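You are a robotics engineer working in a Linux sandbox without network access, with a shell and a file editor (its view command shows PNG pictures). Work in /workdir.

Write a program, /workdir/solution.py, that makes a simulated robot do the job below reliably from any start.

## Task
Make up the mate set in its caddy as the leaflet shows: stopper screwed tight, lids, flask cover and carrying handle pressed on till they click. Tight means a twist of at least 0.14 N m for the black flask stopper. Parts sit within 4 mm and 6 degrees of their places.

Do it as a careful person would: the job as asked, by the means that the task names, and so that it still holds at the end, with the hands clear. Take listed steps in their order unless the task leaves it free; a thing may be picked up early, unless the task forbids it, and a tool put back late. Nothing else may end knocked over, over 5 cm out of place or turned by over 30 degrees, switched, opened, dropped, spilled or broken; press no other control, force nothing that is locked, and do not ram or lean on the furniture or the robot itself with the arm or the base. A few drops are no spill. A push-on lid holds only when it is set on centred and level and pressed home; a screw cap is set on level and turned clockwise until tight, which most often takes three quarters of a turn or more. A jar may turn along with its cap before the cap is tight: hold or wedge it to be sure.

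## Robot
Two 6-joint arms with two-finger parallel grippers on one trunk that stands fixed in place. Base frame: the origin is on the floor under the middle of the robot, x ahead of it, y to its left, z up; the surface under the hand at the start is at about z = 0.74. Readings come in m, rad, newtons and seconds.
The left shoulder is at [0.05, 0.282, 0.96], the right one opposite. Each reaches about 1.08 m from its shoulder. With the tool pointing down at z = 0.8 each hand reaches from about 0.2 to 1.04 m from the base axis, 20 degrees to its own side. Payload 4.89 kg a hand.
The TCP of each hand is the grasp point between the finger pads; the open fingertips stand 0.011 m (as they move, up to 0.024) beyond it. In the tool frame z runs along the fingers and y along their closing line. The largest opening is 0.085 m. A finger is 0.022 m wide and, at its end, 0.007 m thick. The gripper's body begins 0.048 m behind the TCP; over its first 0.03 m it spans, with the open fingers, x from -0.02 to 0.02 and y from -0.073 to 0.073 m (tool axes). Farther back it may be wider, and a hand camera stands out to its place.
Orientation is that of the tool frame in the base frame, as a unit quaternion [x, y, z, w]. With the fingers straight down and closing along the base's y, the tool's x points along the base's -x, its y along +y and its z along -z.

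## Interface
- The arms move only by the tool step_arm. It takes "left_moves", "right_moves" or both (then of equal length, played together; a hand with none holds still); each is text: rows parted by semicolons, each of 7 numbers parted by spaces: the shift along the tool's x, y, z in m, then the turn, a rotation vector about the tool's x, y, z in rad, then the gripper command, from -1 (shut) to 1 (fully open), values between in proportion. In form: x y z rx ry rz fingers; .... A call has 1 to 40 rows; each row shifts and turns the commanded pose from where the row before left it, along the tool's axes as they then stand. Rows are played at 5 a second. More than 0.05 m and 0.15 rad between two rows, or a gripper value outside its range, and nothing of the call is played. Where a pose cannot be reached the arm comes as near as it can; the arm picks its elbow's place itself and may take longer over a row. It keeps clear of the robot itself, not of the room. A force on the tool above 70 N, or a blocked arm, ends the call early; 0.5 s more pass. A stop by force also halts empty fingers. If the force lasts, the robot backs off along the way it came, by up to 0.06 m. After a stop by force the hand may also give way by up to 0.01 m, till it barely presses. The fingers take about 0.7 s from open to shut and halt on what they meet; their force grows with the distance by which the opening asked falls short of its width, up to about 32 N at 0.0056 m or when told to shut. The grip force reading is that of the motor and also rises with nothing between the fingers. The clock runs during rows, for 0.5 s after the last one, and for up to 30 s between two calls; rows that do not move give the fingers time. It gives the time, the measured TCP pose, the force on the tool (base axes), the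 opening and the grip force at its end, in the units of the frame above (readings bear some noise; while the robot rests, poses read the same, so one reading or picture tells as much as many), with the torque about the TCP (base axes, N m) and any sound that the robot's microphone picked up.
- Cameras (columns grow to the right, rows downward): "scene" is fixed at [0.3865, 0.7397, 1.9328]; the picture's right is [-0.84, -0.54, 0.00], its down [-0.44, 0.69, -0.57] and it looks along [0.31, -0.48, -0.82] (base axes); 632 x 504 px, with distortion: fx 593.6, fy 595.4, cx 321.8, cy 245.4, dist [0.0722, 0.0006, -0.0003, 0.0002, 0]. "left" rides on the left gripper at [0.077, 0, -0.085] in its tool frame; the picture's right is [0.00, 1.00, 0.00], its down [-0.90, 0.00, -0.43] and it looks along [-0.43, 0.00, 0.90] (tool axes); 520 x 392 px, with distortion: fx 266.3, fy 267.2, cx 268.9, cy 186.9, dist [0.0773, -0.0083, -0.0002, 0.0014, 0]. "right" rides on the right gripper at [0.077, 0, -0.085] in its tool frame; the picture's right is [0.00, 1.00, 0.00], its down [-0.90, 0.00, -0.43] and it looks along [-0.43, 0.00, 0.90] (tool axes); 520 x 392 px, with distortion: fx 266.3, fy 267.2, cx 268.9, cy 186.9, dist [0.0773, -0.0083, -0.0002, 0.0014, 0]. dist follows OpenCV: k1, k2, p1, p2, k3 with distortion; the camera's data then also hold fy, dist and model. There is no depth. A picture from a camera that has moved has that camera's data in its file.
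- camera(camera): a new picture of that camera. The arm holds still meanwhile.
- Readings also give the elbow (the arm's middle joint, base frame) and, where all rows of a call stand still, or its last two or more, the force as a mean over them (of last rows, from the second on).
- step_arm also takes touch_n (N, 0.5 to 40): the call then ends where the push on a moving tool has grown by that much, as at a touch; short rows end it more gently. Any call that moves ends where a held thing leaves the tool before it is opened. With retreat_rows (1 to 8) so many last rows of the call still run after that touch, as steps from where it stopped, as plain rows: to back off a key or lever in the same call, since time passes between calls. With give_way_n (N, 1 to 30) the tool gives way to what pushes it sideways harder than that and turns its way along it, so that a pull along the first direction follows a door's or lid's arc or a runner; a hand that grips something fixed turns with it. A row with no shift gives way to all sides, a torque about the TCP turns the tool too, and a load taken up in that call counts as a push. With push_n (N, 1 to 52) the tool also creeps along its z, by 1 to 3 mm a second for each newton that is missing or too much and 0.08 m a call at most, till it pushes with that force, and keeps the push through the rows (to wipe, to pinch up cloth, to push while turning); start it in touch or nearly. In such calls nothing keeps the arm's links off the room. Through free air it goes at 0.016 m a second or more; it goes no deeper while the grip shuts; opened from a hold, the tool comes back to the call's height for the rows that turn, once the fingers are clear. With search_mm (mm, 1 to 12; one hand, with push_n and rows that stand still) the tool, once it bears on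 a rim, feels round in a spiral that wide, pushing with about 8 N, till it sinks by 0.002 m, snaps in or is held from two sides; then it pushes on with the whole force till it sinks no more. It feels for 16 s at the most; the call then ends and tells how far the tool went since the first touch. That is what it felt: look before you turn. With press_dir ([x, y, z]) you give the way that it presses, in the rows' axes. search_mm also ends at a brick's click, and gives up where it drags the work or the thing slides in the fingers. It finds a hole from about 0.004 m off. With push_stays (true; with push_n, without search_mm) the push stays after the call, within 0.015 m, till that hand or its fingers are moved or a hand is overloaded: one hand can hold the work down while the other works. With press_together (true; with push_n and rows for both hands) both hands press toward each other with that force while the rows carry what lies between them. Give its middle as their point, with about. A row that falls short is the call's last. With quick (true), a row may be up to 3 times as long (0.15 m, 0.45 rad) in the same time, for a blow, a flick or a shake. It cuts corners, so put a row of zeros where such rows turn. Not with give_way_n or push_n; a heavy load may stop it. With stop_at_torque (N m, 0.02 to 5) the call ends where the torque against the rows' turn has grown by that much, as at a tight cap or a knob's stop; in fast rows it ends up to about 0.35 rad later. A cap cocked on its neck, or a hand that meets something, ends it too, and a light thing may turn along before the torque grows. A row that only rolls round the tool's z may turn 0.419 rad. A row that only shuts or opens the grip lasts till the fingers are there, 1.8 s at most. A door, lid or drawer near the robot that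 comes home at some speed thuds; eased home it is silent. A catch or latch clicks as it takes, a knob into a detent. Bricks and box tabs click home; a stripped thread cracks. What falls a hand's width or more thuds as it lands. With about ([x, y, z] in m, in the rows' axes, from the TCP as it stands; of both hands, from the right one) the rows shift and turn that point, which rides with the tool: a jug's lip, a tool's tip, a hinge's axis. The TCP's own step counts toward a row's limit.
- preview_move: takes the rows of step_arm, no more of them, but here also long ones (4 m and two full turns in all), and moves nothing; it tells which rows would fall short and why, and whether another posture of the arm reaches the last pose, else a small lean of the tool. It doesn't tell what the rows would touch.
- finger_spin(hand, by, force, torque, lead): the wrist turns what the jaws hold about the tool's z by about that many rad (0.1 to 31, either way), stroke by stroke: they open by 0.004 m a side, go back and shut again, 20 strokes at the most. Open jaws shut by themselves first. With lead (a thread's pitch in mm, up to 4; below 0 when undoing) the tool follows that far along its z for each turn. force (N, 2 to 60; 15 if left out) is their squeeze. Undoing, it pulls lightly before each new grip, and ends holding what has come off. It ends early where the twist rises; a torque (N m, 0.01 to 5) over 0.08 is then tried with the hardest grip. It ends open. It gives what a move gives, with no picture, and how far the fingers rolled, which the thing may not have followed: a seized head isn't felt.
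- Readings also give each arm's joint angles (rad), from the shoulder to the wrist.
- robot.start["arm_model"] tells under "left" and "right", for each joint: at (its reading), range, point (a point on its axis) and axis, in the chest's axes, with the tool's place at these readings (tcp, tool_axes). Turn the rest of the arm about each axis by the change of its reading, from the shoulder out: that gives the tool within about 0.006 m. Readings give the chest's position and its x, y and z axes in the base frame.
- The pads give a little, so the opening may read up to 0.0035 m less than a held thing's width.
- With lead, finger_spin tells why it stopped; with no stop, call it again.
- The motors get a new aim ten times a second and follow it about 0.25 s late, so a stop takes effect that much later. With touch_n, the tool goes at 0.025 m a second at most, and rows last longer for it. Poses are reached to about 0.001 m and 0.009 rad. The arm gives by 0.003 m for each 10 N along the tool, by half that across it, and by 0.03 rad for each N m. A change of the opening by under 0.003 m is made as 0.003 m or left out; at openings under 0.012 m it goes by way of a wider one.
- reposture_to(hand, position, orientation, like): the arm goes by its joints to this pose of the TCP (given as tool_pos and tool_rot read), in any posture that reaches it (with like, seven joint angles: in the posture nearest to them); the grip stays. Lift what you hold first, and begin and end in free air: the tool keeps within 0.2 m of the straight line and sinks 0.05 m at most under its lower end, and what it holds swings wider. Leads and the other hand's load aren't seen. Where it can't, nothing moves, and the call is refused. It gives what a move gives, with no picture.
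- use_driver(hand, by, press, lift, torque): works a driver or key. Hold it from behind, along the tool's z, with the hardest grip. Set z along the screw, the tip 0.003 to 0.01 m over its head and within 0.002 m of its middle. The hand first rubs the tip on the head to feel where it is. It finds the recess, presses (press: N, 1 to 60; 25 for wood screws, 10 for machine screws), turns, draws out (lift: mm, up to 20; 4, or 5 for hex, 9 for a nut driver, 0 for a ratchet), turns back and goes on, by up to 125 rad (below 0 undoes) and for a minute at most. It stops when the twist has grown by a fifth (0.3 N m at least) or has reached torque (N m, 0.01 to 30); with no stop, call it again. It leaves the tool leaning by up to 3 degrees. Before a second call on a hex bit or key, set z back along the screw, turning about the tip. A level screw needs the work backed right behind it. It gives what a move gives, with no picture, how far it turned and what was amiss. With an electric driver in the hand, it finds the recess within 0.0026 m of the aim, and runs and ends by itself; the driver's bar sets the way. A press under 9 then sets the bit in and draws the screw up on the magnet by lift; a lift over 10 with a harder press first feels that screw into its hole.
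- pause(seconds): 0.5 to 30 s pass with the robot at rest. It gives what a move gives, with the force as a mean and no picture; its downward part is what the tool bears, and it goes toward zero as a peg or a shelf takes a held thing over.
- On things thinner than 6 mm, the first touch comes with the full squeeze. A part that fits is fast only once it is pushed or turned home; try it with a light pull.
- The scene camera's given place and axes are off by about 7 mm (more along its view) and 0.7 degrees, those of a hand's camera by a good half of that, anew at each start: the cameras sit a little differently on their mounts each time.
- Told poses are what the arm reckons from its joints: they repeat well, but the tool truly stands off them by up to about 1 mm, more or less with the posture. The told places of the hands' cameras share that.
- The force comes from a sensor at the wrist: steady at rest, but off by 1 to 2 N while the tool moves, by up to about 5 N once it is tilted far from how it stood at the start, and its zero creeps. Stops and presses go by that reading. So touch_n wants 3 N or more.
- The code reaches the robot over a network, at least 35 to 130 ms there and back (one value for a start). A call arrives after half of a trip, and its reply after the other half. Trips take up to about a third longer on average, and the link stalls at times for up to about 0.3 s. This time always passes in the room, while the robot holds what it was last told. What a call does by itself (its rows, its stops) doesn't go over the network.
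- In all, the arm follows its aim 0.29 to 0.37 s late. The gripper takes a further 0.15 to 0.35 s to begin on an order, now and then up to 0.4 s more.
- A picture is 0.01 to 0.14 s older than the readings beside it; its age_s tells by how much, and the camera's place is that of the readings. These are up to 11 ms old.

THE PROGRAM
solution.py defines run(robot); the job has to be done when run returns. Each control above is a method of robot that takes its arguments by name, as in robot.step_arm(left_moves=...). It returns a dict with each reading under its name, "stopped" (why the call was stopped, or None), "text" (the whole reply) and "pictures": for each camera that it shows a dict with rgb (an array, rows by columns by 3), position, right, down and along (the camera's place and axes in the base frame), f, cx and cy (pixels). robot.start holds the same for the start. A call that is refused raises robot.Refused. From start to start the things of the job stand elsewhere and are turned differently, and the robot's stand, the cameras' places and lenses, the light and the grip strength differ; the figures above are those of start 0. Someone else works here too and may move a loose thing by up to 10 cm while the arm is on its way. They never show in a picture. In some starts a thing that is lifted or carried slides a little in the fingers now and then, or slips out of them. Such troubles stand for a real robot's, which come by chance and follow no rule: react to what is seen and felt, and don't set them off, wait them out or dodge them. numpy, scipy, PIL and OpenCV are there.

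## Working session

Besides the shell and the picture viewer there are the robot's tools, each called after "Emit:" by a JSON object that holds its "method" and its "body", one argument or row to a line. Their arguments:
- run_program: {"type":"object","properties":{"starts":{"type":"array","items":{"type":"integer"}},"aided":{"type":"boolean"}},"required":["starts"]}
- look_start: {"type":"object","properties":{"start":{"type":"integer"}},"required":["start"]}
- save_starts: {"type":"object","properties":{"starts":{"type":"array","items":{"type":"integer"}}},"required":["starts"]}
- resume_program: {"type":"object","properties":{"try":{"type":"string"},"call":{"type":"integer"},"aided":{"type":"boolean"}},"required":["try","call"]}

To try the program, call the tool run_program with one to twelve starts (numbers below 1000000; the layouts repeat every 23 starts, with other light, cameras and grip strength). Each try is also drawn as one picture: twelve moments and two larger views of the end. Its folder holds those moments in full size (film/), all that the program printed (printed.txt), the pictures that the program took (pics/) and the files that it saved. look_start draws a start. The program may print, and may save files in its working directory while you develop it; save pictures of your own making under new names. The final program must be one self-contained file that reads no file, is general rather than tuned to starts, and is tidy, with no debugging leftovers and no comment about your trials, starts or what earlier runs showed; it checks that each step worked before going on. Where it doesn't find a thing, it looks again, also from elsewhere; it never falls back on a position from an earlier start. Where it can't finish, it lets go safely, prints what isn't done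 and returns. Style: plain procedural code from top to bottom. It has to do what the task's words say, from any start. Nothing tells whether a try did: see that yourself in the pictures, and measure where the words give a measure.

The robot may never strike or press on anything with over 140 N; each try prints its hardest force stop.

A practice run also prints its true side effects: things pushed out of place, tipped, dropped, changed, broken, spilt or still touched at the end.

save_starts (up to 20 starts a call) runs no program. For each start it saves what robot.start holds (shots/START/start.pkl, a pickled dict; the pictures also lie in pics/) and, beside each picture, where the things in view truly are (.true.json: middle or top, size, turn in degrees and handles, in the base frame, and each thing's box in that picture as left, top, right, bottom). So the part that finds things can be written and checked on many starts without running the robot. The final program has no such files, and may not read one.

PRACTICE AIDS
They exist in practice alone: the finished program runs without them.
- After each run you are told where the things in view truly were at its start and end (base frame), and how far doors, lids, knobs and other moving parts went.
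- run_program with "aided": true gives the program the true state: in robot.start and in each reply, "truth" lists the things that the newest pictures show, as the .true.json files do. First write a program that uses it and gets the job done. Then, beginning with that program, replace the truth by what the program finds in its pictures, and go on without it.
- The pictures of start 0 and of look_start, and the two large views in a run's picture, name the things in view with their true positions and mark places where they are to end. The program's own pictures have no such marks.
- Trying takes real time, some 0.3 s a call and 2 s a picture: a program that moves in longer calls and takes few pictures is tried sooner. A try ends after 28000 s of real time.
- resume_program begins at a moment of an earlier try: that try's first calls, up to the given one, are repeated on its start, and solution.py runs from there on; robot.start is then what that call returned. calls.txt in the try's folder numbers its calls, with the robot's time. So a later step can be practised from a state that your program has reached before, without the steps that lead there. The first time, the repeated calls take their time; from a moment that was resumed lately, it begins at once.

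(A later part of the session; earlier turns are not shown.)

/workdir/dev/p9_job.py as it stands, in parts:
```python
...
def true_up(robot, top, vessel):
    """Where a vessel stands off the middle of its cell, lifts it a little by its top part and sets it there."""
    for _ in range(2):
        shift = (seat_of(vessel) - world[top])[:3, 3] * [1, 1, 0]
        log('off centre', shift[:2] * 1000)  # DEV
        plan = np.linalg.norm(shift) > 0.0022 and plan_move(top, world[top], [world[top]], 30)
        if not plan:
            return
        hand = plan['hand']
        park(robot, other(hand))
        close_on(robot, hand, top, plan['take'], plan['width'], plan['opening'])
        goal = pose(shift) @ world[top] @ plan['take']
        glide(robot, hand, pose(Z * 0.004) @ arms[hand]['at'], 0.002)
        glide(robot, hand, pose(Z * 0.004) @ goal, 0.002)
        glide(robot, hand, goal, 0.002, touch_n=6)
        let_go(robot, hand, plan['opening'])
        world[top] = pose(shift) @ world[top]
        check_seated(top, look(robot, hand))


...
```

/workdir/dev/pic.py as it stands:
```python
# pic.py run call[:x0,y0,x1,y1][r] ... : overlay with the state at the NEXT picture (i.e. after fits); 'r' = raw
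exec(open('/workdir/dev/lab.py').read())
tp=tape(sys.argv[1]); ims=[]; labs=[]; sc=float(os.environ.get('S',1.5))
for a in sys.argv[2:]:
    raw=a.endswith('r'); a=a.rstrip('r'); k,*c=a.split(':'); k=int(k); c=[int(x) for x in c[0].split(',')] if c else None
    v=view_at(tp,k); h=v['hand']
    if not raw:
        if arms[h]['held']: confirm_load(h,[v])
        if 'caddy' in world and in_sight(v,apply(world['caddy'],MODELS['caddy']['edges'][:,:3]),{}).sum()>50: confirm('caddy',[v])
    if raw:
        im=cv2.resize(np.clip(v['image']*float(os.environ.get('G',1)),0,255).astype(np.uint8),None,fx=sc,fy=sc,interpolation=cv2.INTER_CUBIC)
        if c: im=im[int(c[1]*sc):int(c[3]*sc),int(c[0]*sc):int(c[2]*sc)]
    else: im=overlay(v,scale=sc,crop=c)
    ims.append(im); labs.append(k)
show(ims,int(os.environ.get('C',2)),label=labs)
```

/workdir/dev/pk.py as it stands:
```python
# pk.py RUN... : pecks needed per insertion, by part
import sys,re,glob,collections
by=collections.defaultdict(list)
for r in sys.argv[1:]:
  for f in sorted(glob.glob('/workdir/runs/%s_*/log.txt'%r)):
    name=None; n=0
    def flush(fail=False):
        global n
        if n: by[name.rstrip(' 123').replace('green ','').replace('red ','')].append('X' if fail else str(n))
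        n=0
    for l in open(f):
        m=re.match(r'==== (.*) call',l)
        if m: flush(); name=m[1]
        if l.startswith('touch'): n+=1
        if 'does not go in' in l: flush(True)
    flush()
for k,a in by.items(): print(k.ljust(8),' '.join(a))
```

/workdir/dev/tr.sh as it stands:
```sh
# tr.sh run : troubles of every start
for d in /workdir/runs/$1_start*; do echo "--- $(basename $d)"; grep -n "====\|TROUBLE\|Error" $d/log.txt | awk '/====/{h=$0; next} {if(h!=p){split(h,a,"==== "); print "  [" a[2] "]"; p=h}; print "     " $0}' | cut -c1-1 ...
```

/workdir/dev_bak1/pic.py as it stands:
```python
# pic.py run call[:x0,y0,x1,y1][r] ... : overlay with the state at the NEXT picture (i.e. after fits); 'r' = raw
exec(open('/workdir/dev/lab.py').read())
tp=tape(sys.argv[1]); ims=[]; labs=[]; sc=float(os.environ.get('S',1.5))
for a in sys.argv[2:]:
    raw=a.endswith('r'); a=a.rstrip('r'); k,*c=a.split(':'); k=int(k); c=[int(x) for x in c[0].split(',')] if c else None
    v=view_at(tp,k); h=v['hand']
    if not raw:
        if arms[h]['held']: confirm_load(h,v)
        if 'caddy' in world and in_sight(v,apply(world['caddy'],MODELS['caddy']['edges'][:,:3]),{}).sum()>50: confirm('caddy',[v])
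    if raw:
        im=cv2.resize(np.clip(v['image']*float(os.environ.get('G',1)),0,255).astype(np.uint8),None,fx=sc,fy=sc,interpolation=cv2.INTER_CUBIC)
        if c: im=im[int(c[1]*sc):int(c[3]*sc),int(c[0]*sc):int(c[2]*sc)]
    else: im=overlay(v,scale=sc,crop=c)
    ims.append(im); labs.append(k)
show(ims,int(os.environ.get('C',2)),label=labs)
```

Emit:
{"method": "run_program", "body": {
  "starts": [70,49,27,30,54,55,79,80],
  "aided": true
}}

```text
start 70: the program ran to its end; ended at 1151 s after 537 calls; force stops 0; side effects: none; picture: runs/023_start70/film.png
truly, at the start (base frame, m): mate caddy middle [0.83, -0.04, 0.768], turned -159.0 degrees; caddy divider middle [0.83, 0.18, 0.784], turned 0.0 degrees; caddy divider middle [0.875, 0.18, 0.784], turned 0.0 degrees; caddy divider middle [0.92, 0.18, 0.784], turned 0.0 degrees; slim blue flask middle [0.734, 0.466, 0.768], turned -176.0 degrees; small wooden mate middle [0.751, 0.161, 0.791], turned -135.0 degrees; steel mate straw middle [0.93, 0.275, 0.826], turned -90.0 degrees; straw brush middle [0.93, 0.335, 0.814], turned -90.0 degrees; green yerba tin middle [0.895, -0.314, 0.789], turned 2.0 degrees; white pourer middle [0.812, -0.352, 0.764], turned -23.0 degrees; red sugar tin middle [1.013, -0.27, 0.784], turned -162.0 degrees; white pourer middle [0.974, -0.368, 0.764], turned -173.0 degrees; black flask stopper middle [0.692, 0.281, 0.765], turned -46.0 degrees; steel flask cover middle [0.684, 0.389, 0.766], turned 76.0 degrees; green tin lid middle [0.652, -0.381, 0.765], turned -138.0 degrees; red tin lid middle [0.688, -0.248, 0.766], turned -79.0 degrees
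truly, at the end (base frame, m): mate caddy middle [0.733, -0.036, 0.768], turned -107.0 degrees; caddy divider middle [0.763, 0.026, 0.781], turned -107.0 degrees; caddy divider middle [0.743, -0.039, 0.781], turned -107.0 degrees; caddy divider middle [0.724, -0.104, 0.781], turned -107.0 degrees; slim blue flask middle [0.773, 0.059, 0.819], turned 131.0 degrees; small wooden mate middle [0.713, -0.137, 0.788], turned 127.0 degrees; steel mate straw middle [0.715, 0.041, 0.821], turned -93.0 degrees; straw brush middle [0.675, -0.089, 0.808], turned -109.0 degrees; green yerba tin middle [0.753, -0.006, 0.786], turned 76.0 degrees; red sugar tin middle [0.733, -0.072, 0.786], turned 109.0 degrees; steel flask cover middle [0.773, 0.059, 0.894], turned 91.0 degrees; green tin lid middle [0.753, -0.006, 0.831], turned -111.0 degrees; red tin lid middle [0.733, -0.072, 0.831], turned -80.0 degrees; carrying handle middle [0.743, -0.039, 0.864], turned 73.0 degrees
The set is made up.
t 1151 cpu 69 packed 16 troubles 0

start 49: the program ran to its end; ended at 1426 s after 641 calls; force stops 0; side effects: mate handle on the floor; picture: runs/023_start49/film.png
truly, at the start (base frame, m): mate caddy middle [0.849, 0.025, 0.768], turned 178.0 degrees; caddy divider middle [0.826, 0.176, 0.784], turned 8.0 degrees; caddy divider middle [0.871, 0.182, 0.784], turned 8.0 degrees; caddy divider middle [0.916, 0.188, 0.784], turned 8.0 degrees; slim blue flask middle [0.827, 0.341, 0.822], turned -168.0 degrees; small wooden mate middle [0.743, 0.162, 0.791], turned -82.0 degrees; steel mate straw middle [0.912, 0.284, 0.826], turned -82.0 degrees; straw brush middle [0.904, 0.343, 0.813], turned -82.0 degrees; green yerba tin middle [0.871, -0.302,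 0.789], turned 83.0 degrees; white pourer middle [0.996, -0.185, 0.753], turned 137.0 degrees; red sugar tin middle [0.91, -0.39, 0.789], turned -90.0 degrees; white pourer middle [1.005, -0.36, 0.76], turned 145.0 degrees; black flask stopper middle [0.746, 0.265, 0.765], turned 87.0 degrees; steel flask cover middle [0.725, 0.374, 0.769], turned 97.0 degrees; green tin lid middle [0.672, -0.236, 0.764], turned -173.0 degrees; red tin lid middle [0.653, -0.393, 0.765], turned -110.0 degrees
truly, at the end (base frame, m): mate caddy middle [0.753, -0.052, 0.768], turned 72.0 degrees; caddy divider middle [0.723, -0.114, 0.781], turned -108.0 degrees; caddy divider middle [0.743, -0.049, 0.781], turned -108.0 degrees; caddy divider middle [0.764, 0.016, 0.781], turned -108.0 degrees; slim blue flask middle [0.712, -0.147, 0.819], turned 152.0 degrees; small wooden mate middle [0.774, 0.048, 0.788], turned -161.0 degrees; steel mate straw middle [0.769, -0.129, 0.821], turned 3.0 degrees; straw brush middle [0.811, 0.002, 0.808], turned -91.0 degrees; green yerba tin middle [0.734, -0.08, 0.787], turned 152.0 degrees; red sugar tin middle [0.753, -0.016, 0.786], turned 31.0 degrees; steel flask cover middle [0.712, -0.147, 0.894], turned 129.0 degrees; green tin lid middle [0.734, -0.081, 0.831], turned -177.0 degrees; red tin lid middle [0.753, -0.016, 0.831], turned -57.0 degrees; carrying handle middle [0.342, 0.256, 0.007], turned 165.0 degrees
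Stopped: the handle is not to be seen.
Not done: handle.
t 1426 cpu 90 packed 15 troubles 7

start 27: the program ran to its end; ended at 1041 s after 491 calls; force stops 0; side effects: none; picture: runs/023_start27/film.png
truly, at the start (base frame, m): mate caddy middle [0.824, 0.124, 0.768], turned 37.0 degrees; caddy divider middle [0.828, 0.378, 0.784], turned 0.0 degrees; caddy divider middle [0.873, 0.379, 0.784], turned 0.0 degrees; caddy divider middle [0.918, 0.379, 0.784], turned 0.0 degrees; slim blue flask middle [0.823, 0.509, 0.822], turned -33.0 degrees; small wooden mate middle [0.743, 0.375, 0.791], turned -90.0 degrees; steel mate straw middle [0.927, 0.474, 0.826], turned -90.0 degrees; straw brush middle [0.927, 0.534, 0.813], turned -90.0 degrees; green yerba tin middle [0.899, -0.078, 0.789], turned -5.0 degrees; white pourer middle [0.823, -0.161, 0.764], turned 53.0 degrees; red sugar tin middle [0.91, -0.19, 0.789], turned -90.0 degrees; white pourer middle [0.984, -0.146, 0.764], turned -179.0 degrees; black flask stopper middle [0.694, 0.461, 0.766], turned -121.0 degrees; steel flask cover middle [0.669, 0.547, 0.769], turned -62.0 degrees; green tin lid middle [0.744, -0.071, 0.769], turned -153.0 degrees; red tin lid middle [0.74, -0.19, 0.769], turned 180.0 degrees
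truly, at the end (base frame, m): mate caddy middle [0.693, 0.12, 0.768], turned 90.0 degrees; caddy divider middle [0.683, 0.053, 0.781], turned -90.0 degrees; caddy divider middle [0.682, 0.12, 0.781], turned -90.0 degrees; caddy divider middle [0.683, 0.188, 0.781], turned -90.0 degrees; slim blue flask middle [0.683, 0.018, 0.819], turned -78.0 degrees; small wooden mate middle [0.682, 0.223, 0.788], turned -176.0 degrees; steel mate straw middle [0.733, 0.052, 0.821], turned -66.0 degrees; straw brush middle [0.733, 0.188, 0.808], turned -98.0 degrees; green yerba tin middle [0.682, 0.087, 0.786], turned -60.0 degrees; red sugar tin middle [0.684, 0.154, 0.786], turned 134.0 degrees; steel flask cover middle [0.683, 0.018, 0.894], turned -94.0 degrees; green tin lid middle [0.682, 0.087, 0.831], turned 154.0 degrees; red tin lid middle [0.684, 0.154, 0.831], turned 1.0 degrees; carrying handle middle [0.682, 0.12, 0.864], turned 90.0 degrees
The set is made up.
t 1041 cpu 65 packed 16 troubles 0

start 30: the program ran to its end; ended at 1261 s after 582 calls; force stops 0; side effects: none; picture: runs/023_start30/film.png
truly, at the start (base frame, m): mate caddy middle [0.845, 0.097, 0.768], turned 27.0 degrees; caddy divider middle [0.873, 0.33, 0.784], turned -3.0 degrees; caddy divider middle [0.918, 0.328, 0.784], turned -3.0 degrees; caddy divider middle [0.963, 0.325, 0.784], turned -3.0 degrees; slim blue flask middle [0.875, 0.444, 0.822], turned -179.0 degrees; small wooden mate middle [0.762, 0.316, 0.791], turned 166.0 degrees; steel mate straw middle [0.979, 0.419, 0.826], turned -93.0 degrees; straw brush middle [0.982, 0.479, 0.813], turned -93.0 degrees; green yerba tin middle [1.017, -0.022, 0.769], turned 9.0 degrees; white pourer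 middle [0.911, -0.16, 0.764], turned -180.0 degrees; red sugar tin middle [1.005, -0.228, 0.789], turned -109.0 degrees; white pourer middle [0.844, -0.236, 0.764], turned 139.0 degrees; black flask stopper middle [0.743, 0.408, 0.766], turned -13.0 degrees; steel flask cover middle [0.882, 0.549, 0.767], turned 134.0 degrees; green tin lid middle [0.727, -0.084, 0.764], turned 33.0 degrees; red tin lid middle [0.711, -0.251, 0.767], turned 135.0 degrees
truly, at the end (base frame, m): mate caddy middle [0.782, 0.063, 0.768], turned 108.0 degrees; caddy divider middle [0.792, -0.005, 0.781], turned -73.0 degrees; caddy divider middle [0.771, 0.06, 0.781], turned -73.0 degrees; caddy divider middle [0.751, 0.125, 0.781], turned -72.0 degrees; slim blue flask middle [0.802, -0.039, 0.819], turned 153.0 degrees; small wooden mate middle [0.741, 0.157, 0.788], turned 100.0 degrees; steel mate straw middle [0.84, 0.01, 0.821], turned 164.0 degrees; straw brush middle [0.799, 0.139, 0.808], turned 132.0 degrees; green yerba tin middle [0.784, 0.028, 0.786], turned -167.0 degrees; red sugar tin middle [0.762, 0.091, 0.786], turned -19.0 degrees; steel flask cover middle [0.802, -0.039, 0.894], turned 28.0 degrees; green tin lid middle [0.784, 0.028, 0.831], turned -66.0 degrees; red tin lid middle [0.762, 0.091, 0.831], turned 105.0 degrees; carrying handle middle [0.771, 0.06, 0.864], turned -72.0 degrees
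The set is made up.
t 1261 cpu 63 packed 16 troubles 2

start 54: the program ran to its end; ended at 1374 s after 632 calls; force stops 0; side effects: none; picture: runs/023_start54/film.png
truly, at the start (base frame, m): mate caddy middle [0.833, -0.042, 0.768], turned -158.0 degrees; caddy divider middle [0.825, 0.189, 0.784], turned -3.0 degrees; caddy divider middle [0.87, 0.186, 0.784], turned -3.0 degrees; caddy divider middle [0.915, 0.184, 0.784], turned -3.0 degrees; slim blue flask middle [0.866, 0.376, 0.822], turned 0.0 degrees; small wooden mate middle [0.742, 0.166, 0.791], turned -18.0 degrees; steel mate straw middle [0.93, 0.278, 0.826], turned -93.0 degrees; straw brush middle [0.934, 0.338, 0.813], turned -93.0 degrees; green yerba tin middle [0.942, -0.226, 0.784], turned 135.0 degrees; white pourer middle [0.768, -0.291, 0.764], turned 149.0 degrees; red sugar tin middle [0.927, -0.371, 0.789], turned 2.0 degrees; white pourer middle [0.825, -0.39, 0.764], turned -90.0 degrees; black flask stopper middle [0.777, 0.274, 0.765], turned -160.0 degrees; steel flask cover middle [0.673, 0.345, 0.768], turned -1.0 degrees; green tin lid middle [0.669, -0.26, 0.765], turned -124.0 degrees; red tin lid middle [0.726, -0.391, 0.769], turned -59.0 degrees
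truly, at the end (base frame, m): mate caddy middle [0.731, -0.038, 0.768], turned -107.0 degrees; caddy divider middle [0.761, 0.023, 0.781], turned -107.0 degrees; caddy divider middle [0.742, -0.041, 0.781], turned -107.0 degrees; caddy divider middle [0.722, -0.107, 0.781], turned -107.0 degrees; slim blue flask middle [0.77, 0.057, 0.819], turned -22.0 degrees; small wooden mate middle [0.712, -0.139, 0.788], turned -114.0 degrees; steel mate straw middle [0.714, 0.039, 0.821], turned -75.0 degrees; straw brush middle [0.674, -0.092, 0.808], turned -109.0 degrees; green yerba tin middle [0.751, -0.008, 0.786], turned -10.0 degrees; red sugar tin middle [0.733, -0.074, 0.786], turned 81.0 degrees; steel flask cover middle [0.77, 0.057, 0.894], turned -30.0 degrees; green tin lid middle [0.751, -0.008, 0.831], turned 172.0 degrees; red tin lid middle [0.733, -0.074, 0.831], turned 117.0 degrees; carrying handle middle [0.741, -0.041, 0.864], turned 73.0 degrees
The set is made up.
t 1374 cpu 62 packed 16 troubles 2

start 55: the program ran to its end; ended at 1125 s after 522 calls; force stops 0; side effects: none; picture: runs/023_start55/film.png
truly, at the start (base frame, m): mate caddy middle [0.799, -0.063, 0.768], turned -7.0 degrees; caddy divider middle [0.823, 0.183, 0.784], turned 2.0 degrees; caddy divider middle [0.868, 0.185, 0.784], turned 2.0 degrees; caddy divider middle [0.913, 0.186, 0.784], turned 2.0 degrees; slim blue flask middle [0.851, 0.367, 0.822], turned -36.0 degrees; small wooden mate middle [0.704, 0.158, 0.791], turned -134.0 degrees; steel mate straw middle [0.92, 0.281, 0.826], turned -88.0 degrees; straw brush middle [0.918, 0.341, 0.813], turned -88.0 degrees; green yerba tin middle [0.895, -0.276, 0.789], turned 85.0 degrees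; white pourer middle [0.894, -0.354, 0.764], turned -90.0 degrees; red sugar tin middle [0.976, -0.39, 0.789], turned -37.0 degrees; white pourer middle [0.999, -0.245, 0.759], turned -125.0 degrees; black flask stopper middle [0.967, 0.23, 0.754], turned -179.0 degrees; steel flask cover middle [0.747, 0.396, 0.767], turned 54.0 degrees; green tin lid middle [0.659, -0.278, 0.767], turned -65.0 degrees; red tin lid middle [0.719, -0.386, 0.769], turned 48.0 degrees
truly, at the end (base frame, m): mate caddy middle [0.751, -0.053, 0.768], turned 73.0 degrees; caddy divider middle [0.721, -0.115, 0.781], turned -107.0 degrees; caddy divider middle [0.741, -0.05, 0.781], turned -107.0 degrees; caddy divider middle [0.761, 0.015, 0.781], turned -107.0 degrees; slim blue flask middle [0.711, -0.148, 0.819], turned -73.0 degrees; small wooden mate middle [0.771, 0.047, 0.788], turned 140.0 degrees; steel mate straw middle [0.77, -0.13, 0.821], turned -13.0 degrees; green yerba tin middle [0.731, -0.083, 0.786], turned 157.0 degrees; red sugar tin middle [0.75, -0.019, 0.786], turned -109.0 degrees; steel flask cover middle [0.711, -0.148, 0.894], turned -50.0 degrees; green tin lid middle [0.731, -0.083, 0.831], turned -150.0 degrees; red tin lid middle [0.75, -0.019, 0.831], turned 134.0 degrees; carrying handle middle [0.741, -0.05, 0.864], turned 73.0 degrees
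The set is made up.
t 1125 cpu 57 packed 16 troubles 0

start 79: the program ran to its end; ended at 1451 s after 679 calls; force stops 0; side effects: none; picture: runs/023_start79/film.png
truly, at the start (base frame, m): mate caddy middle [0.825, -0.052, 0.768], turned -91.0 degrees; caddy divider middle [0.83, 0.18, 0.784], turned 0.0 degrees; caddy divider middle [0.875, 0.18, 0.784], turned 0.0 degrees; caddy divider middle [0.92, 0.18, 0.784], turned 0.0 degrees; slim blue flask middle [0.853, 0.481, 0.767], turned 179.0 degrees; small wooden mate middle [0.702, 0.133, 0.791], turned 140.0 degrees; steel mate straw middle [0.93, 0.275, 0.826], turned -90.0 degrees; straw brush middle [0.93, 0.335, 0.814], turned -90.0 degrees; green yerba tin middle [0.839, -0.267, 0.789], turned -108.0 degrees; white pourer middle [1.006, -0.356, 0.76], turned -135.0 degrees; red sugar tin middle [0.945, -0.181, 0.768], turned 169.0 degrees; white pourer middle [0.827, -0.392, 0.764], turned -91.0 degrees; black flask stopper middle [0.641, 0.285, 0.76], turned -87.0 degrees; steel flask cover middle [0.763, 0.338, 0.771], turned 37.0 degrees; green tin lid middle [0.694, -0.233, 0.765], turned -72.0 degrees; red tin lid middle [0.736, -0.356, 0.769], turned 152.0 degrees
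truly, at the end (base frame, m): mate caddy middle [0.731, -0.036, 0.768], turned -107.0 degrees; caddy divider middle [0.762, 0.025, 0.781], turned -107.0 degrees; caddy divider middle [0.742, -0.04, 0.781], turned -107.0 degrees; caddy divider middle [0.721, -0.105, 0.781], turned -107.0 degrees; slim blue flask middle [0.772, 0.058, 0.819], turned 31.0 degrees; small wooden mate middle [0.712, -0.138, 0.788], turned 39.0 degrees; steel mate straw middle [0.713, 0.04, 0.821], turned -76.0 degrees; straw brush middle [0.673, -0.09, 0.808], turned -94.0 degrees; green yerba tin middle [0.752, -0.007, 0.786], turned -33.0 degrees; red sugar tin middle [0.731, -0.072, 0.786], turned -128.0 degrees; steel flask cover middle [0.772, 0.058, 0.894], turned 25.0 degrees; green tin lid middle [0.752, -0.007, 0.831], turned -117.0 degrees; red tin lid middle [0.731, -0.072, 0.831], turned -168.0 degrees; carrying handle middle [0.742, -0.039, 0.864], turned 73.0 degrees
The set is made up.
t 1451 cpu 95 packed 16 troubles 2

start 80: the program ran to its end; ended at 1768 s after 800 calls; force stops 0; side effects: none; picture: runs/023_start80/film.png
truly, at the start (base frame, m): mate caddy middle [0.86, 0.047, 0.768], turned -32.0 degrees; caddy divider middle [0.83, 0.28, 0.784], turned 0.0 degrees; caddy divider middle [0.875, 0.28, 0.784], turned 0.0 degrees; caddy divider middle [0.92, 0.28, 0.784], turned 0.0 degrees; slim blue flask middle [0.757, 0.566, 0.768], turned -176.0 degrees; small wooden mate middle [0.705, 0.272, 0.791], turned 15.0 degrees; steel mate straw middle [0.93, 0.375, 0.826], turned -90.0 degrees; straw brush middle [0.93, 0.435, 0.814], turned -90.0 degrees; green yerba tin middle [1.076, -0.17, 0.769], turned -100.0 degrees; white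 pourer middle [0.925, -0.158, 0.764], turned 8.0 degrees; red sugar tin middle [0.911, -0.289, 0.789], turned -94.0 degrees; white pourer middle [1.001, -0.257, 0.762], turned 75.0 degrees; black flask stopper middle [0.866, 0.405, 0.765], turned 17.0 degrees; steel flask cover middle [0.667, 0.471, 0.766], turned 50.0 degrees; green tin lid middle [0.701, -0.155, 0.769], turned 34.0 degrees; red tin lid middle [0.727, -0.264, 0.769], turned 72.0 degrees
truly, at the end (base frame, m): mate caddy middle [0.733, 0.047, 0.768], turned -81.0 degrees; caddy divider middle [0.733, 0.116, 0.781], turned -82.0 degrees; caddy divider middle [0.743, 0.049, 0.781], turned -81.0 degrees; caddy divider middle [0.754, -0.019, 0.781], turned -81.0 degrees; slim blue flask middle [0.727, 0.148, 0.819], turned -179.0 degrees; small wooden mate middle [0.759, -0.052, 0.788], turned -63.0 degrees; steel mate straw middle [0.685, 0.109, 0.821], turned -54.0 degrees; straw brush middle [0.704, -0.025, 0.808], turned -86.0 degrees; green yerba tin middle [0.739, 0.082, 0.786], turned 175.0 degrees; red sugar tin middle [0.75, 0.015, 0.786], turned 63.0 degrees; steel flask cover middle [0.727, 0.148, 0.894], turned 68.0 degrees; green tin lid middle [0.739, 0.082, 0.831], turned 139.0 degrees; red tin lid middle [0.75, 0.015, 0.831], turned 131.0 degrees; carrying handle middle [0.743, 0.049, 0.864], turned 99.0 degrees
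The set is made up.
t 1768 cpu 133 packed 16 troubles 5
```

```bash
cd /workdir; ls runs/023_start49 | grep -v state_; bash dev/tr.sh 023 14; python3 dev/pk.py 023; awk '/==== handle/{f=1} f' runs/023_start49/log.txt | head -n 24 | cut -c1-170; grep -h "off centre" runs/023*/log.txt | sed 's/off centre//' | tr '\n' ' '
```

```text
calls.txt
film
film.png
log.txt
pics
printed.txt
solution.py
tape.pkl
--- 023_start27
--- 023_start30
  [straw call 416 t 871]
     507:TROUBLE the straw is not where it should be
  [straw call 446 t 952]
     565:TROUBLE the straw is not where it should be
--- 023_start49
  [handle call 443 t 935]
     577:TROUBLE the handle does not sit in its place
  [handle call 494 t 1052]
     633:TROUBLE the handle is not to be seen
  [handle call 524 t 1122]
     688:TROUBLE the handle is not to be seen
  [handle call 554 t 1190]
     743:TROUBLE the handle is not to be seen
  [handle call 582 t 1269]
     797:TROUBLE the handle is not to be seen
  [handle call 610 t 1347]
     851:TROUBLE the handle is not to be seen
  [handle call 640 t 1416]
     906:TROUBLE the handle is not to be seen
--- 023_start54
  [stopper call 202 t 447]
     273:TROUBLE the fingers did not get hold of the stopper
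  [stopper call 244 t 548]
     397:TROUBLE the stopper does not get tight
--- 023_start55
--- 023_start70
--- 023_start79
  [stopper call 243 t 544]
     315:TROUBLE the fingers did not get hold of the stopper
  [red lid call 437 t 975]
     558:TROUBLE the red lid does not go in
--- 023_start80
  [green tin call 130 t 300]
     177:TROUBLE the fingers did not get hold of the green tin
  [green tin call 174 t 411]
     237:TROUBLE there is no way to grip the green tin
  [green tin call 211 t 506]
     298:TROUBLE there is no way to grip the green tin
  [green tin call 248 t 602]
     362:TROUBLE the green tin is not where it should be
  [cover call 627 t 1408]
     843:TROUBLE the cover does not go in
divider  1 1 1 1 1 1 1 1 1 1 1 1 1 1 1 1 1 6 2 1 4 1 1 4
tin      1 1 1 1 1 1 1 1 1 1 1 1 1 1 1 1
mate     1 1 1 1 1 1 1 1
flask    1 1 1 1 1 1 1 1
stopper  1 1 1 1 1 1 1 1
pourer   1 1 5 2 1 1 1 1 1 1 1 1 1 1 1 1
lid      1 2 1 1 1 1 1 1 1 1 4 1 X 1 1 1 1
cover    1 1 1 1 1 3 3 X 1
straw    1 1 1 1 1 1 1 1
brush    1 1 1 1 1 1 1 1
handle   1 3 1 1 1 4 1 1
==== handle call 443 t 935
plan handle right pitch 0 lean 0/0 roll -14/-54 open 44/44 room 12.1/12.1 to [742. -50. 758.]
#447 pic right
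  near handle [-1.6  0.4 -0. ] [0.5 0.4 0.1] n137 e77 w45 c76
#449 t951 step r {'touch_n': 6} F [0.9 0.1 0.4] M [ 0. 12.  0.] w44.4 
#450 pic right
  near handle [-1.   0.3 -0.1] [ 0.1  0.7 -0.1] n241 e75 w41 c78
width 19.6 19.8
grip off [-0.3 -0.  -0.1 -0.  -7.1 -2.6]
#453 pic right
  load0 handle [0.1 0.  0.1] [-0.   0.   0.1] n71 e67 w42 c74
#455 pic right
  load0 handle [-0.1  0.2 -0.2] [-0. -0.  0.] n72 e68 w37 c80
  near caddy [1.2 1.3 0.1] [-0.  -0.  -0.2] n187 e73 w67 c64
#458 pic right
  load0 handle [-0.2  0.1 -0.2] [-0. -0. -0.] n72 e70 w37 c81
     host caddy est-true [-0.   0.2  0.1] T0/0
#460 t969 step r {'touch_n': 5} F [ 1.1  0.4 -0.2] M [-5. 17.  1.] w19.6 
touch (0, 0) -5.0 [-0.  0. -5.  0.  0. -0.]
#461 t971 step r {'push_n': 12} F [-0.4  1.3 12.2] M [-24.  25.   0.] w19.6 
pressed 12 -17.8
#462 t972 step r {'push_n': 18} F [-1.7 -0.3 17.5] M [-20.  24.   0.] w19.6 
pressed 18 -17.8
#463 t974 step r {'push_n': 24} F [-2.   0.9 23. ] M [-11.  27.  -4.] w19.6 
 [ 0.1 -0.3]  [-1.4  0.3]  [ 0.  -1.2]  [-1.5 -0.2]  [-0.7  0.4]  [-2.7 -0.2]  [-0.3  0.9]  [-2.1 -0.6]  [-0.9  1.1]  [-0.6 -0.1]  [-0.3 -0.8]  [-1.  -0.6]  [0.1 0.8]  [-0.3 -0.3]  [-0.9 -0.3]  [-0.3 -1.3]  [1.8 2.9]  [0.5 0. ]  [0.5 0.3]  [0.7 1.5]  [-0.3  0.1]  [-2.7  0.2]  [-0.5  0.5]  [-0.3  0.9]  [-2.  -1.2]  [0.4 0.2]  [-0.3 -0.3]  [-0.9  0.5]  [-0.5  1.2]  [-1.8  2.3]  [ 0.5 -0. ]  [-0.4  0.3]  [-1.1  0.8]  [ 0.5 -0.3]  [-2. -2.]  [-0.7 -0.4]  [-0.7  1.2]  [0.6 1.9] 
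```

```bash
cd /workdir/dev; export OMP_NUM_THREADS=1 OPENBLAS_NUM_THREADS=1; S=1.7 C=2 python pic.py 023_start49 447 450 453 458 | tail -1; grep -h "handle \[" ../runs/023_start49/log.txt | head -4;  awk '/==== handle/{f=1} f' ../runs/023_start49/log.txt | sed -n '25,34p' | cut -c1-170
```

```text
  near caddy [-0.1 -0.1  0.1] [-0.  0. -0.] n162 e74 w68 c65
  handle [ 830.4 -469.7  862.1] y-0 T0 n560 e79 w79 c70
  near handle [-1.6  0.4 -0. ] [0.5 0.4 0.1] n137 e77 w45 c76
  near handle [-1.   0.3 -0.1] [ 0.1  0.7 -0.1] n241 e75 w41 c78
  load0 handle [0.1 0.  0.1] [-0.   0.   0.1] n71 e67 w42 c74
pressed 24 -17.9
#466 pic right
  near caddy [ 0.  -0.   0.2] [0. 0. 0.] n225 e76 w70 c79
  near handle [0.9 0.6 0. ] [0.  0.  0.2] n133 e17 w9 c33
TROUBLE the handle does not sit in its place
#467 t979 step l {} F [-0.1  0.3  0. ] M [-4.  1.  0.] w35.2 heard: thud, thud
#471 pic left
#473 pic left
#475 pic left
#477 pic left
```

View /workdir/v/a.png

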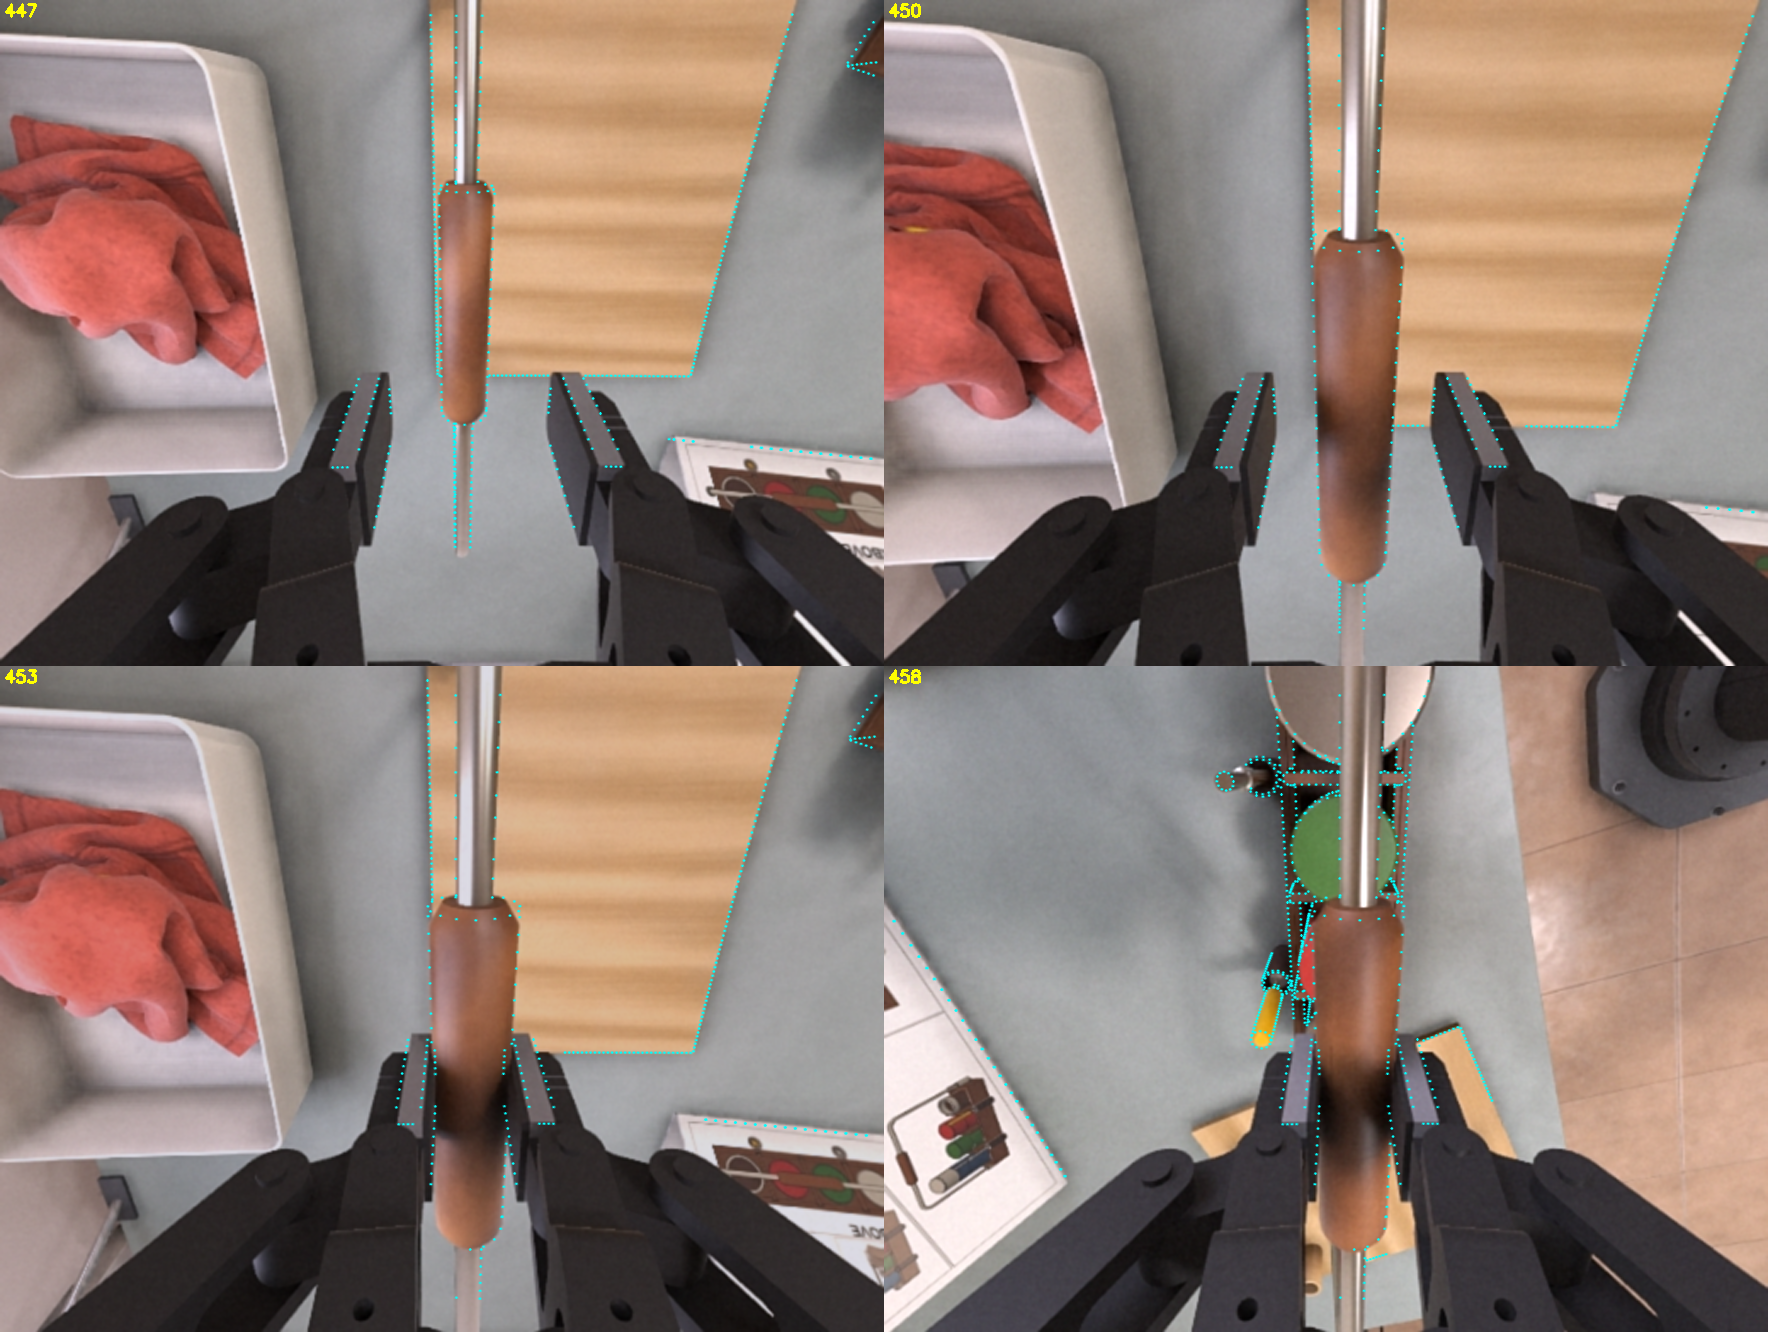

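```bash
cd /workdir; c() { sed -n "$2p" runs/023_start$1/log.txt | grep -v "^#.*pic\|packed" | cut -c1-${3:-140}; echo ......; }; grep "straw" runs/023_start30/log.txt | head -12 | cut -c1-140; c 54 262,273; c 54 352,397 150; c 79 303,315
```

```text
  straw [979.  419.6 825.7] y-1 T0 n182 e80 w71 c54
==== straw call 416 t 871
plan straw left pitch 10 lean 10/10 roll 147/94 open 31/31 room 12.0/12.0 to [839.9  10.4 746. ]
  near straw [-0.   0.2  0. ] [ 0.  0. -0.] n11 e87 w82 c53
TROUBLE the straw is not where it should be
  near straw [0. 0. 0.] [-0. -0. -0.] n178 e79 w76 c53
  straw [979.1 419.6 825.4] y-1 T0 n178 e79 w76 c53
==== straw call 446 t 952
plan straw left pitch 10 lean 10/10 roll 147/97 open 31/31 room 12.0/11.6 to [839.1  10.3 745.8]
  near straw [-0.3  0.3  0. ] [ 0. -0.  0.] n12 e87 w84 c53
TROUBLE the straw is not where it should be
  near straw [-0.   0.1  0.1] [ 0.  0. -0.] n171 e77 w72 c62
  inspect stopper [-0.2 -0.  -0. ] [   0.     0.  -105.4] n215 e68 w66 c91
     rest stopper [777.  273.5 765.6] est-true [ 0.  -0.5  0.6] T0/0
plan stopper left pitch 0 lean 0/0 roll -1/1 open 64/64 room 12.2/8.5 to [772.1  55.3 882.8]
  near stopper [ 0.3 -0.3 -0. ] [ 0. -0.  0.] n71 e65 w62 c91
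#214 t475 step l {'touch_n': 6} F [0.5 1.  2.6] M [-16.   8.   1.] w64.4 
  near stopper [-0.  0. -0.] [-0. -0.  0.] n143 e35 w34 c51
TROUBLE the fingers did not get hold of the stopper
......
#273 t618 step l {'touch_n': 5} F [ 0.  -0.1  0.2] M [ 7. -6.  3.] w39.9 stop 7: touch
touch (0, 0) 2.2 [ 0.4  0.5  2.2 -0.7  0.9  0.1]
screw right [772.1  57.1 848.4] [ 85.   45.4 -26.7] 15
  far flask [-0.8 -3.2  0.1] [ 0.  0. -0.] n77 e76 w50 c88
#281 t638 step r {'touch_n': 6} F [-1.5 -5.   1.2] M [13.  6. 54.] w75.1 
  near flask [-0.1 -0.1  0. ] [-0. -0. -0.] n114 e77 w50 c82
width 55.6 55.2
  near flask [ 0.3  1.7 -0. ] [ 0. -0.  0.] n65 e58 w53 c54
     host flask est-true [0.4 4.8 0.1] T0/0
#288 t651 step l {'touch_n': 6} F [ 0.2  0.2 -0.1] M [-5.  1.  4.] w56.4 
#290 t662 step l {'push_n': 5, 'stop_at_torque': 0.14} F [ -1.7 -12.6   5.3] M [-28.  15.   3.] w39.9 
#294 t676 step l {'push_n': 5, 'stop_at_torque': 0.14} F [-0.7  0.4  0.6] M [-10. -11.   0.] w39.6 stop 9: the torque grew by the amount asked
twist 4.0
twist 2.0
twist 4.0
twist 4.0
twist 4.0
twist 5.0
twist 6.0
twist 4.0
twist 7.0
twist 5.0
twist 6.0
twist 5.0
#313 t712 step l {'push_n': 5, 'stop_at_torque': 0.14} F [-0.9 -9.3  3.8] M [-41.  19.   5.] w39.9 
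#317 t733 step l {'push_n': 5, 'stop_at_torque': 0.14} F [ -1.5 -19.2   3.4] M [-49.  32.   6.] w39.6 
#321 t747 step l {'push_n': 5, 'stop_at_torque': 0.14} F [-1.2 -0.2  1. ] M [-4. -5. -2.] w39.3 stop 8: the torque grew by the amount asked
twist 7.0
twist 6.0
twist 7.0
twist 7.0
twist 7.0
twist 4.0
twist 5.0
twist 5.0
twist 3.0
twist 3.0
twist 3.0
twist 5.0
#340 t777 step l {'push_n': 5, 'stop_at_torque': 0.14} F [-0.1  0.3  0.4] M [-11. -11. -12.] w39.9 stop 6: the torque grew by the amount asked
   truth [('e flask', -19.0, [0.747, 0.893]), ('stopper', -159.0, [0.877, 0.908])]
TROUBLE the stopper does not get tight
......
==== stopper call 243 t 544
  inspect stopper [ 0.2  0.2 -5.8] [167.3 -54.6 -19.6] n206 e47 w45 c83
     rest stopper [637.4 284.4 755.9] est-true [-3.6 -0.6 -4.1] T11/90
plan stopper left pitch 0 lean 11/0 roll 7/0 open 64/64 room 12.2/8.5 to [772.5  59.5 882.9]
  near stopper [-0.1 -0.   0. ] [-0.1  0.1 -0. ] n66 e49 w43 c78
#255 t572 step l {'touch_n': 6} F [-0.7 -0.2  0.4] M [  1. -14.   1.] w64.4 
  near stopper [-0.1 -0.4  0.1] [-0.2 -0.2  0.4] n146 e40 w35 c84
TROUBLE the fingers did not get hold of the stopper
......
```

```bash
cd /workdir; c() { sed -n "$2p" runs/023_start$1/log.txt | grep -v "^#.*pic\|packed\|^#.*step" | cut -c1-${3:-140}; echo ......; }; c 79 512,558;  c 79 605,640; c 80 800,843; c 80 890,925
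```

```text
==== red lid call 437 t 975
plan red lid right pitch 0 lean 0/0 roll 5/-26 open 81/81 room 8.1/3.5 to [732.6 -72.  812.9]
  near red lid [-0.2  0.  -0. ] [-0. -0.  0.] n67 e66 w59 c94
  near red lid [ 0.1 -0.1  0.1] [-0. -0. -0.] n142 e64 w57 c95
width 56.3 56.8
grip off [-0.2  0.2  0.3  1.1  0.3  0.3]
  load0 red lid [-0.1 -0.  -0.3] [ 0.  -0.1  0. ] n70 e71 w67 c84
     held est-true [ 0.4  0.5 -0.3] T0/0
  load0 red lid [ 0.  -0.  -0.4] [-0.  -0.1 -0. ] n69 e80 w78 c85
     held est-true [ 1.2  0.2 -0.4] T0/0
  near caddy [0.2 0.2 0.2] [0. 0. 0.] n251 e67 w63 c87
  near red tin [ 1.3 -0.5  0.1] [-0.   0.   0.1] n95 e59 w56 c61
  load0 red lid [ 0.   0.  -0.4] [-0.  -0.1  0. ] n70 e78 w76 c85
     held est-true [ 0.4 -0.  -0. ] T0/0
     host red tin est-true [ 2.1 -1.3  0.4] T0/0
  load0 red lid [ 0.1  0.  -0.4] [-0. -0.  0.] n70 e77 w72 c86
     held est-true [ 0.8 -0.3 -0.6] T0/0
touch (0, 0) 11.6 [-0.1  0.2 11.6  3.  -6.6  0.3]
touch (0, 1) 11.7 [-0.2 -0.1 11.7 -7.5  3.2  1.2]
touch (0, -1) 11.4 [ 0.4 -0.7 11.4  2.7  2.7  1.2]
touch (1.3, 0) 11.2 [ 1.3  0.5 11.2  2.7  2.7  1.2]
touch (-1.3, 0) 11.2 [-1.3 -0.5 11.2 -6.1 -7.5 -7. ]
touch (1.4, 1.8) 14.1 [ 1.4  1.8 14.1  2.7  2.7  1.2]
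touch (-1.4, -1.8) 11.1 [-0.9 -1.3 11.1  2.7  2.7  1.2]
touch (1.4, -1.8) 11.6 [ 0.9 -2.2 11.6 -1.2 -4.6  1.2]
touch (-1.4, 1.8) 11.3 [-1.7  1.3 11.3 -3.1 -4.1  1.2]
touch (0, 3) 11.3 [ 0.4  3.5 11.3  5.1  4.2  1.2]
touch (0, -3) 11.6 [-0.1 -3.  11.6 -3.2  4.2 -7. ]
TROUBLE the red lid does not go in
......
  load0 red lid [ 0.9  1.  -0.1] [0.8 1.3 0. ] n138 e75 w73 c59
     held est-true [-0.4  0.8 -0.1] T1/0
  near caddy [-0.9  0.2 -0.3] [-0.  -0.1  0.3] n324 e69 w56 c87
  near red tin [ 1.  -3.4 -0.1] [-0.  0.  0.] n132 e57 w63 c77
     host red tin est-true [-0.9 -0.8 -0.4] T0/0
touch (0, 0) 1.7 [-0.1  0.1  1.7 -4.9 -4.3 -1. ]
pressed 12 -0.0
  near caddy [ 1.7 -1.   0.3] [-0.   0.  -0.2] n324 e64 w62 c81
  near red lid [-0.9  1.   0.1] [-0.  0.  0.] n72 e79 w71 c95
off centre [-1.8  2.3]
  near red lid [-0.9  0.6  0.1] [-0. -0.  0.] n66 e76 w69 c96
  near red lid [-0.1 -0.1  0.4] [-0.  0. -0.] n141 e74 w69 c83
width 58.0 56.8
  near caddy [-1.3  0.6  0.3] [-0.  -0.  -0.1] n191 e79 w66 c76
  near red lid [ 0.5 -0.5  0.1] [-0.  0.  0.] n67 e76 w69 c95
off centre [ 0.5 -0. ]
  TRUTH red tin lid [33.5 -0.3 91. ] T 0 ftz [0.812, 0.849] est-true [-0.9  0.2 -0.2]
==== green lid call 522 t 1134
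  inspect green lid [-0.  -0.1  0.9] [-6.8 13.7 67.3] n203 e56 w54 c97
     rest green lid [ 695.4 -233.1  765.3] est-true [ 1.4 -0.1  0.3] T13/14
plan green lid left pitch 0 lean 13/0 roll 124/65 open 81/81 room 9.3/3.5 to [750.2  -7.4 812.9]
......
  near cover [ 0.1 -0.4 -0.2] [-0.5  0.7 -1.1] n71 e69 w65 c67
  near cover [-0.3  0.3  0.1] [0.3 0.3 0.5] n148 e70 w67 c61
width 55.6 55.2
grip off [ -0.8  -0.1   0.1   5.8 -10.4   9.1]
  load0 cover [ 0.1 -0.  -0.3] [ 0.  -0.1  0. ] n77 e79 w76 c52
     held est-true [-1.2 -0.2 -1.3] T13/14
  load0 cover [ 0.  -0.  -0.3] [ 0.  -0.1 -0. ] n77 e83 w77 c61
     held est-true [-0.4  0.2 -1. ] T0/1
  near caddy [ 0.4  0.4 -0.1] [-0.   0.   0.1] n267 e78 w71 c78
  near flask [0.1 0.8 0. ] [-0.  -0.   0.1] n69 e43 w36 c50
  load0 cover [ 0.1 -0.  -0.3] [ 0.  -0.1  0. ] n77 e85 w79 c60
     held est-true [-0.3  0.3 -1.1] T0/1
     host flask est-true [ 2.3 -0.4 -0.1] T0/0
  load0 cover [ 0.1 -0.  -0.3] [ 0.  -0.1  0. ] n74 e81 w78 c61
     held est-true [-0.6 -0.  -1.5] T0/1
touch (0, 0) 15.6 [ 0.2  0.3 15.6 -2.3 -3.3 -1.2]
touch (0, 1) 15.1 [-0.3  0.5 15.1  4.6  0.5 -1.6]
touch (0, -1) 15.3 [ 0.1 -0.4 15.3 -1.3 -1.8 -1.7]
touch (1.3, 0) 15.1 [ 1.6 -0.1 15.1 -1.3 -1.8  0.3]
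touch (-1.3, 0) 15.0 [-0.9 -0.3 15.   0.6  0.3  0.3]
touch (1.4, 1.8) 14.8 [ 1.2  2.1 14.8  0.6  0.3  0.3]
touch (-1.4, -1.8) 15.0 [-1.3 -1.5 15.   0.6  0.3  0.3]
touch (1.4, -1.8) 14.9 [ 1.1 -2.1 14.9  2.6  0.4  0.4]
touch (-1.4, 1.8) 14.7 [-0.8  1.5 14.7  0.6  0.3  0.3]
touch (0, 3) 14.8 [-0.5  2.8 14.8  0.6  0.3  0.3]
touch (0, -3) 14.9 [ 0.3 -2.5 14.9  2.6  0.4  0.4]
TROUBLE the cover does not go in
......
==== cover call 689 t 1524
  load0 cover [-1.6 -1.1 -0.7] [-0.  -0.7 -0. ] n129 e49 w56 c62
     held est-true [ 1.4 -1.  -0.4] T1/1
  near caddy [2.6 0.3 0. ] [ 0.  -0.   0.5] n99 e64 w47 c63
  far flask [-4.5 -0.   0.2] [-0. -0. -0.] n253 e62 w70 c84
     host flask est-true [ 2.1 -2.5  0.2] T0/0
touch (0, 0) 1.1 [ 0.   0.2  1.1 -5.3 -1.  -6.1]
pressed 12 0.7
pressed 18 0.4
pressed 24 -0.7
  far caddy [-4.7  2.1 -0.2] [ 0.   0.  -0.2] n326 e69 w68 c89
  near cover [ 2.5 -1.1 -0.1] [-0.  0.  0.] n60 e85 w79 c50
off centre [0.6 1.9]
  TRUTH steel flask cover [-100.7   -0.6  154. ] T 0 ftz [0.874, 0.914] est-true [-0.7 -0.5 -0.1]
==== straw call 708 t 1570
plan straw left pitch 0 lean 0/0 roll -4/54 open 31/31 room 12.2/10.9 to [682.8 109.  745.9]
  far straw [0.3 3.3 0. ] [0. 0. 0.] n45 e79 w79 c50
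  near straw [-0.1 -0.1  0. ] [0. 0. 0.] n106 e80 w76 c48
width 7.3 6.6
grip off [ 0.3  0.5 -0.1  0.8 -0.9 -3.3]
  load0 straw [ 0.1 -0.  -0. ] [0. 0. 0.] n39 e75 w57 c48
     held est-true [-2.   0.2 -0.7] T1/0
  load0 straw [-0.   0.2 -0. ] [-0.1  0.  -0. ] n36 e77 w68 c55
......
```

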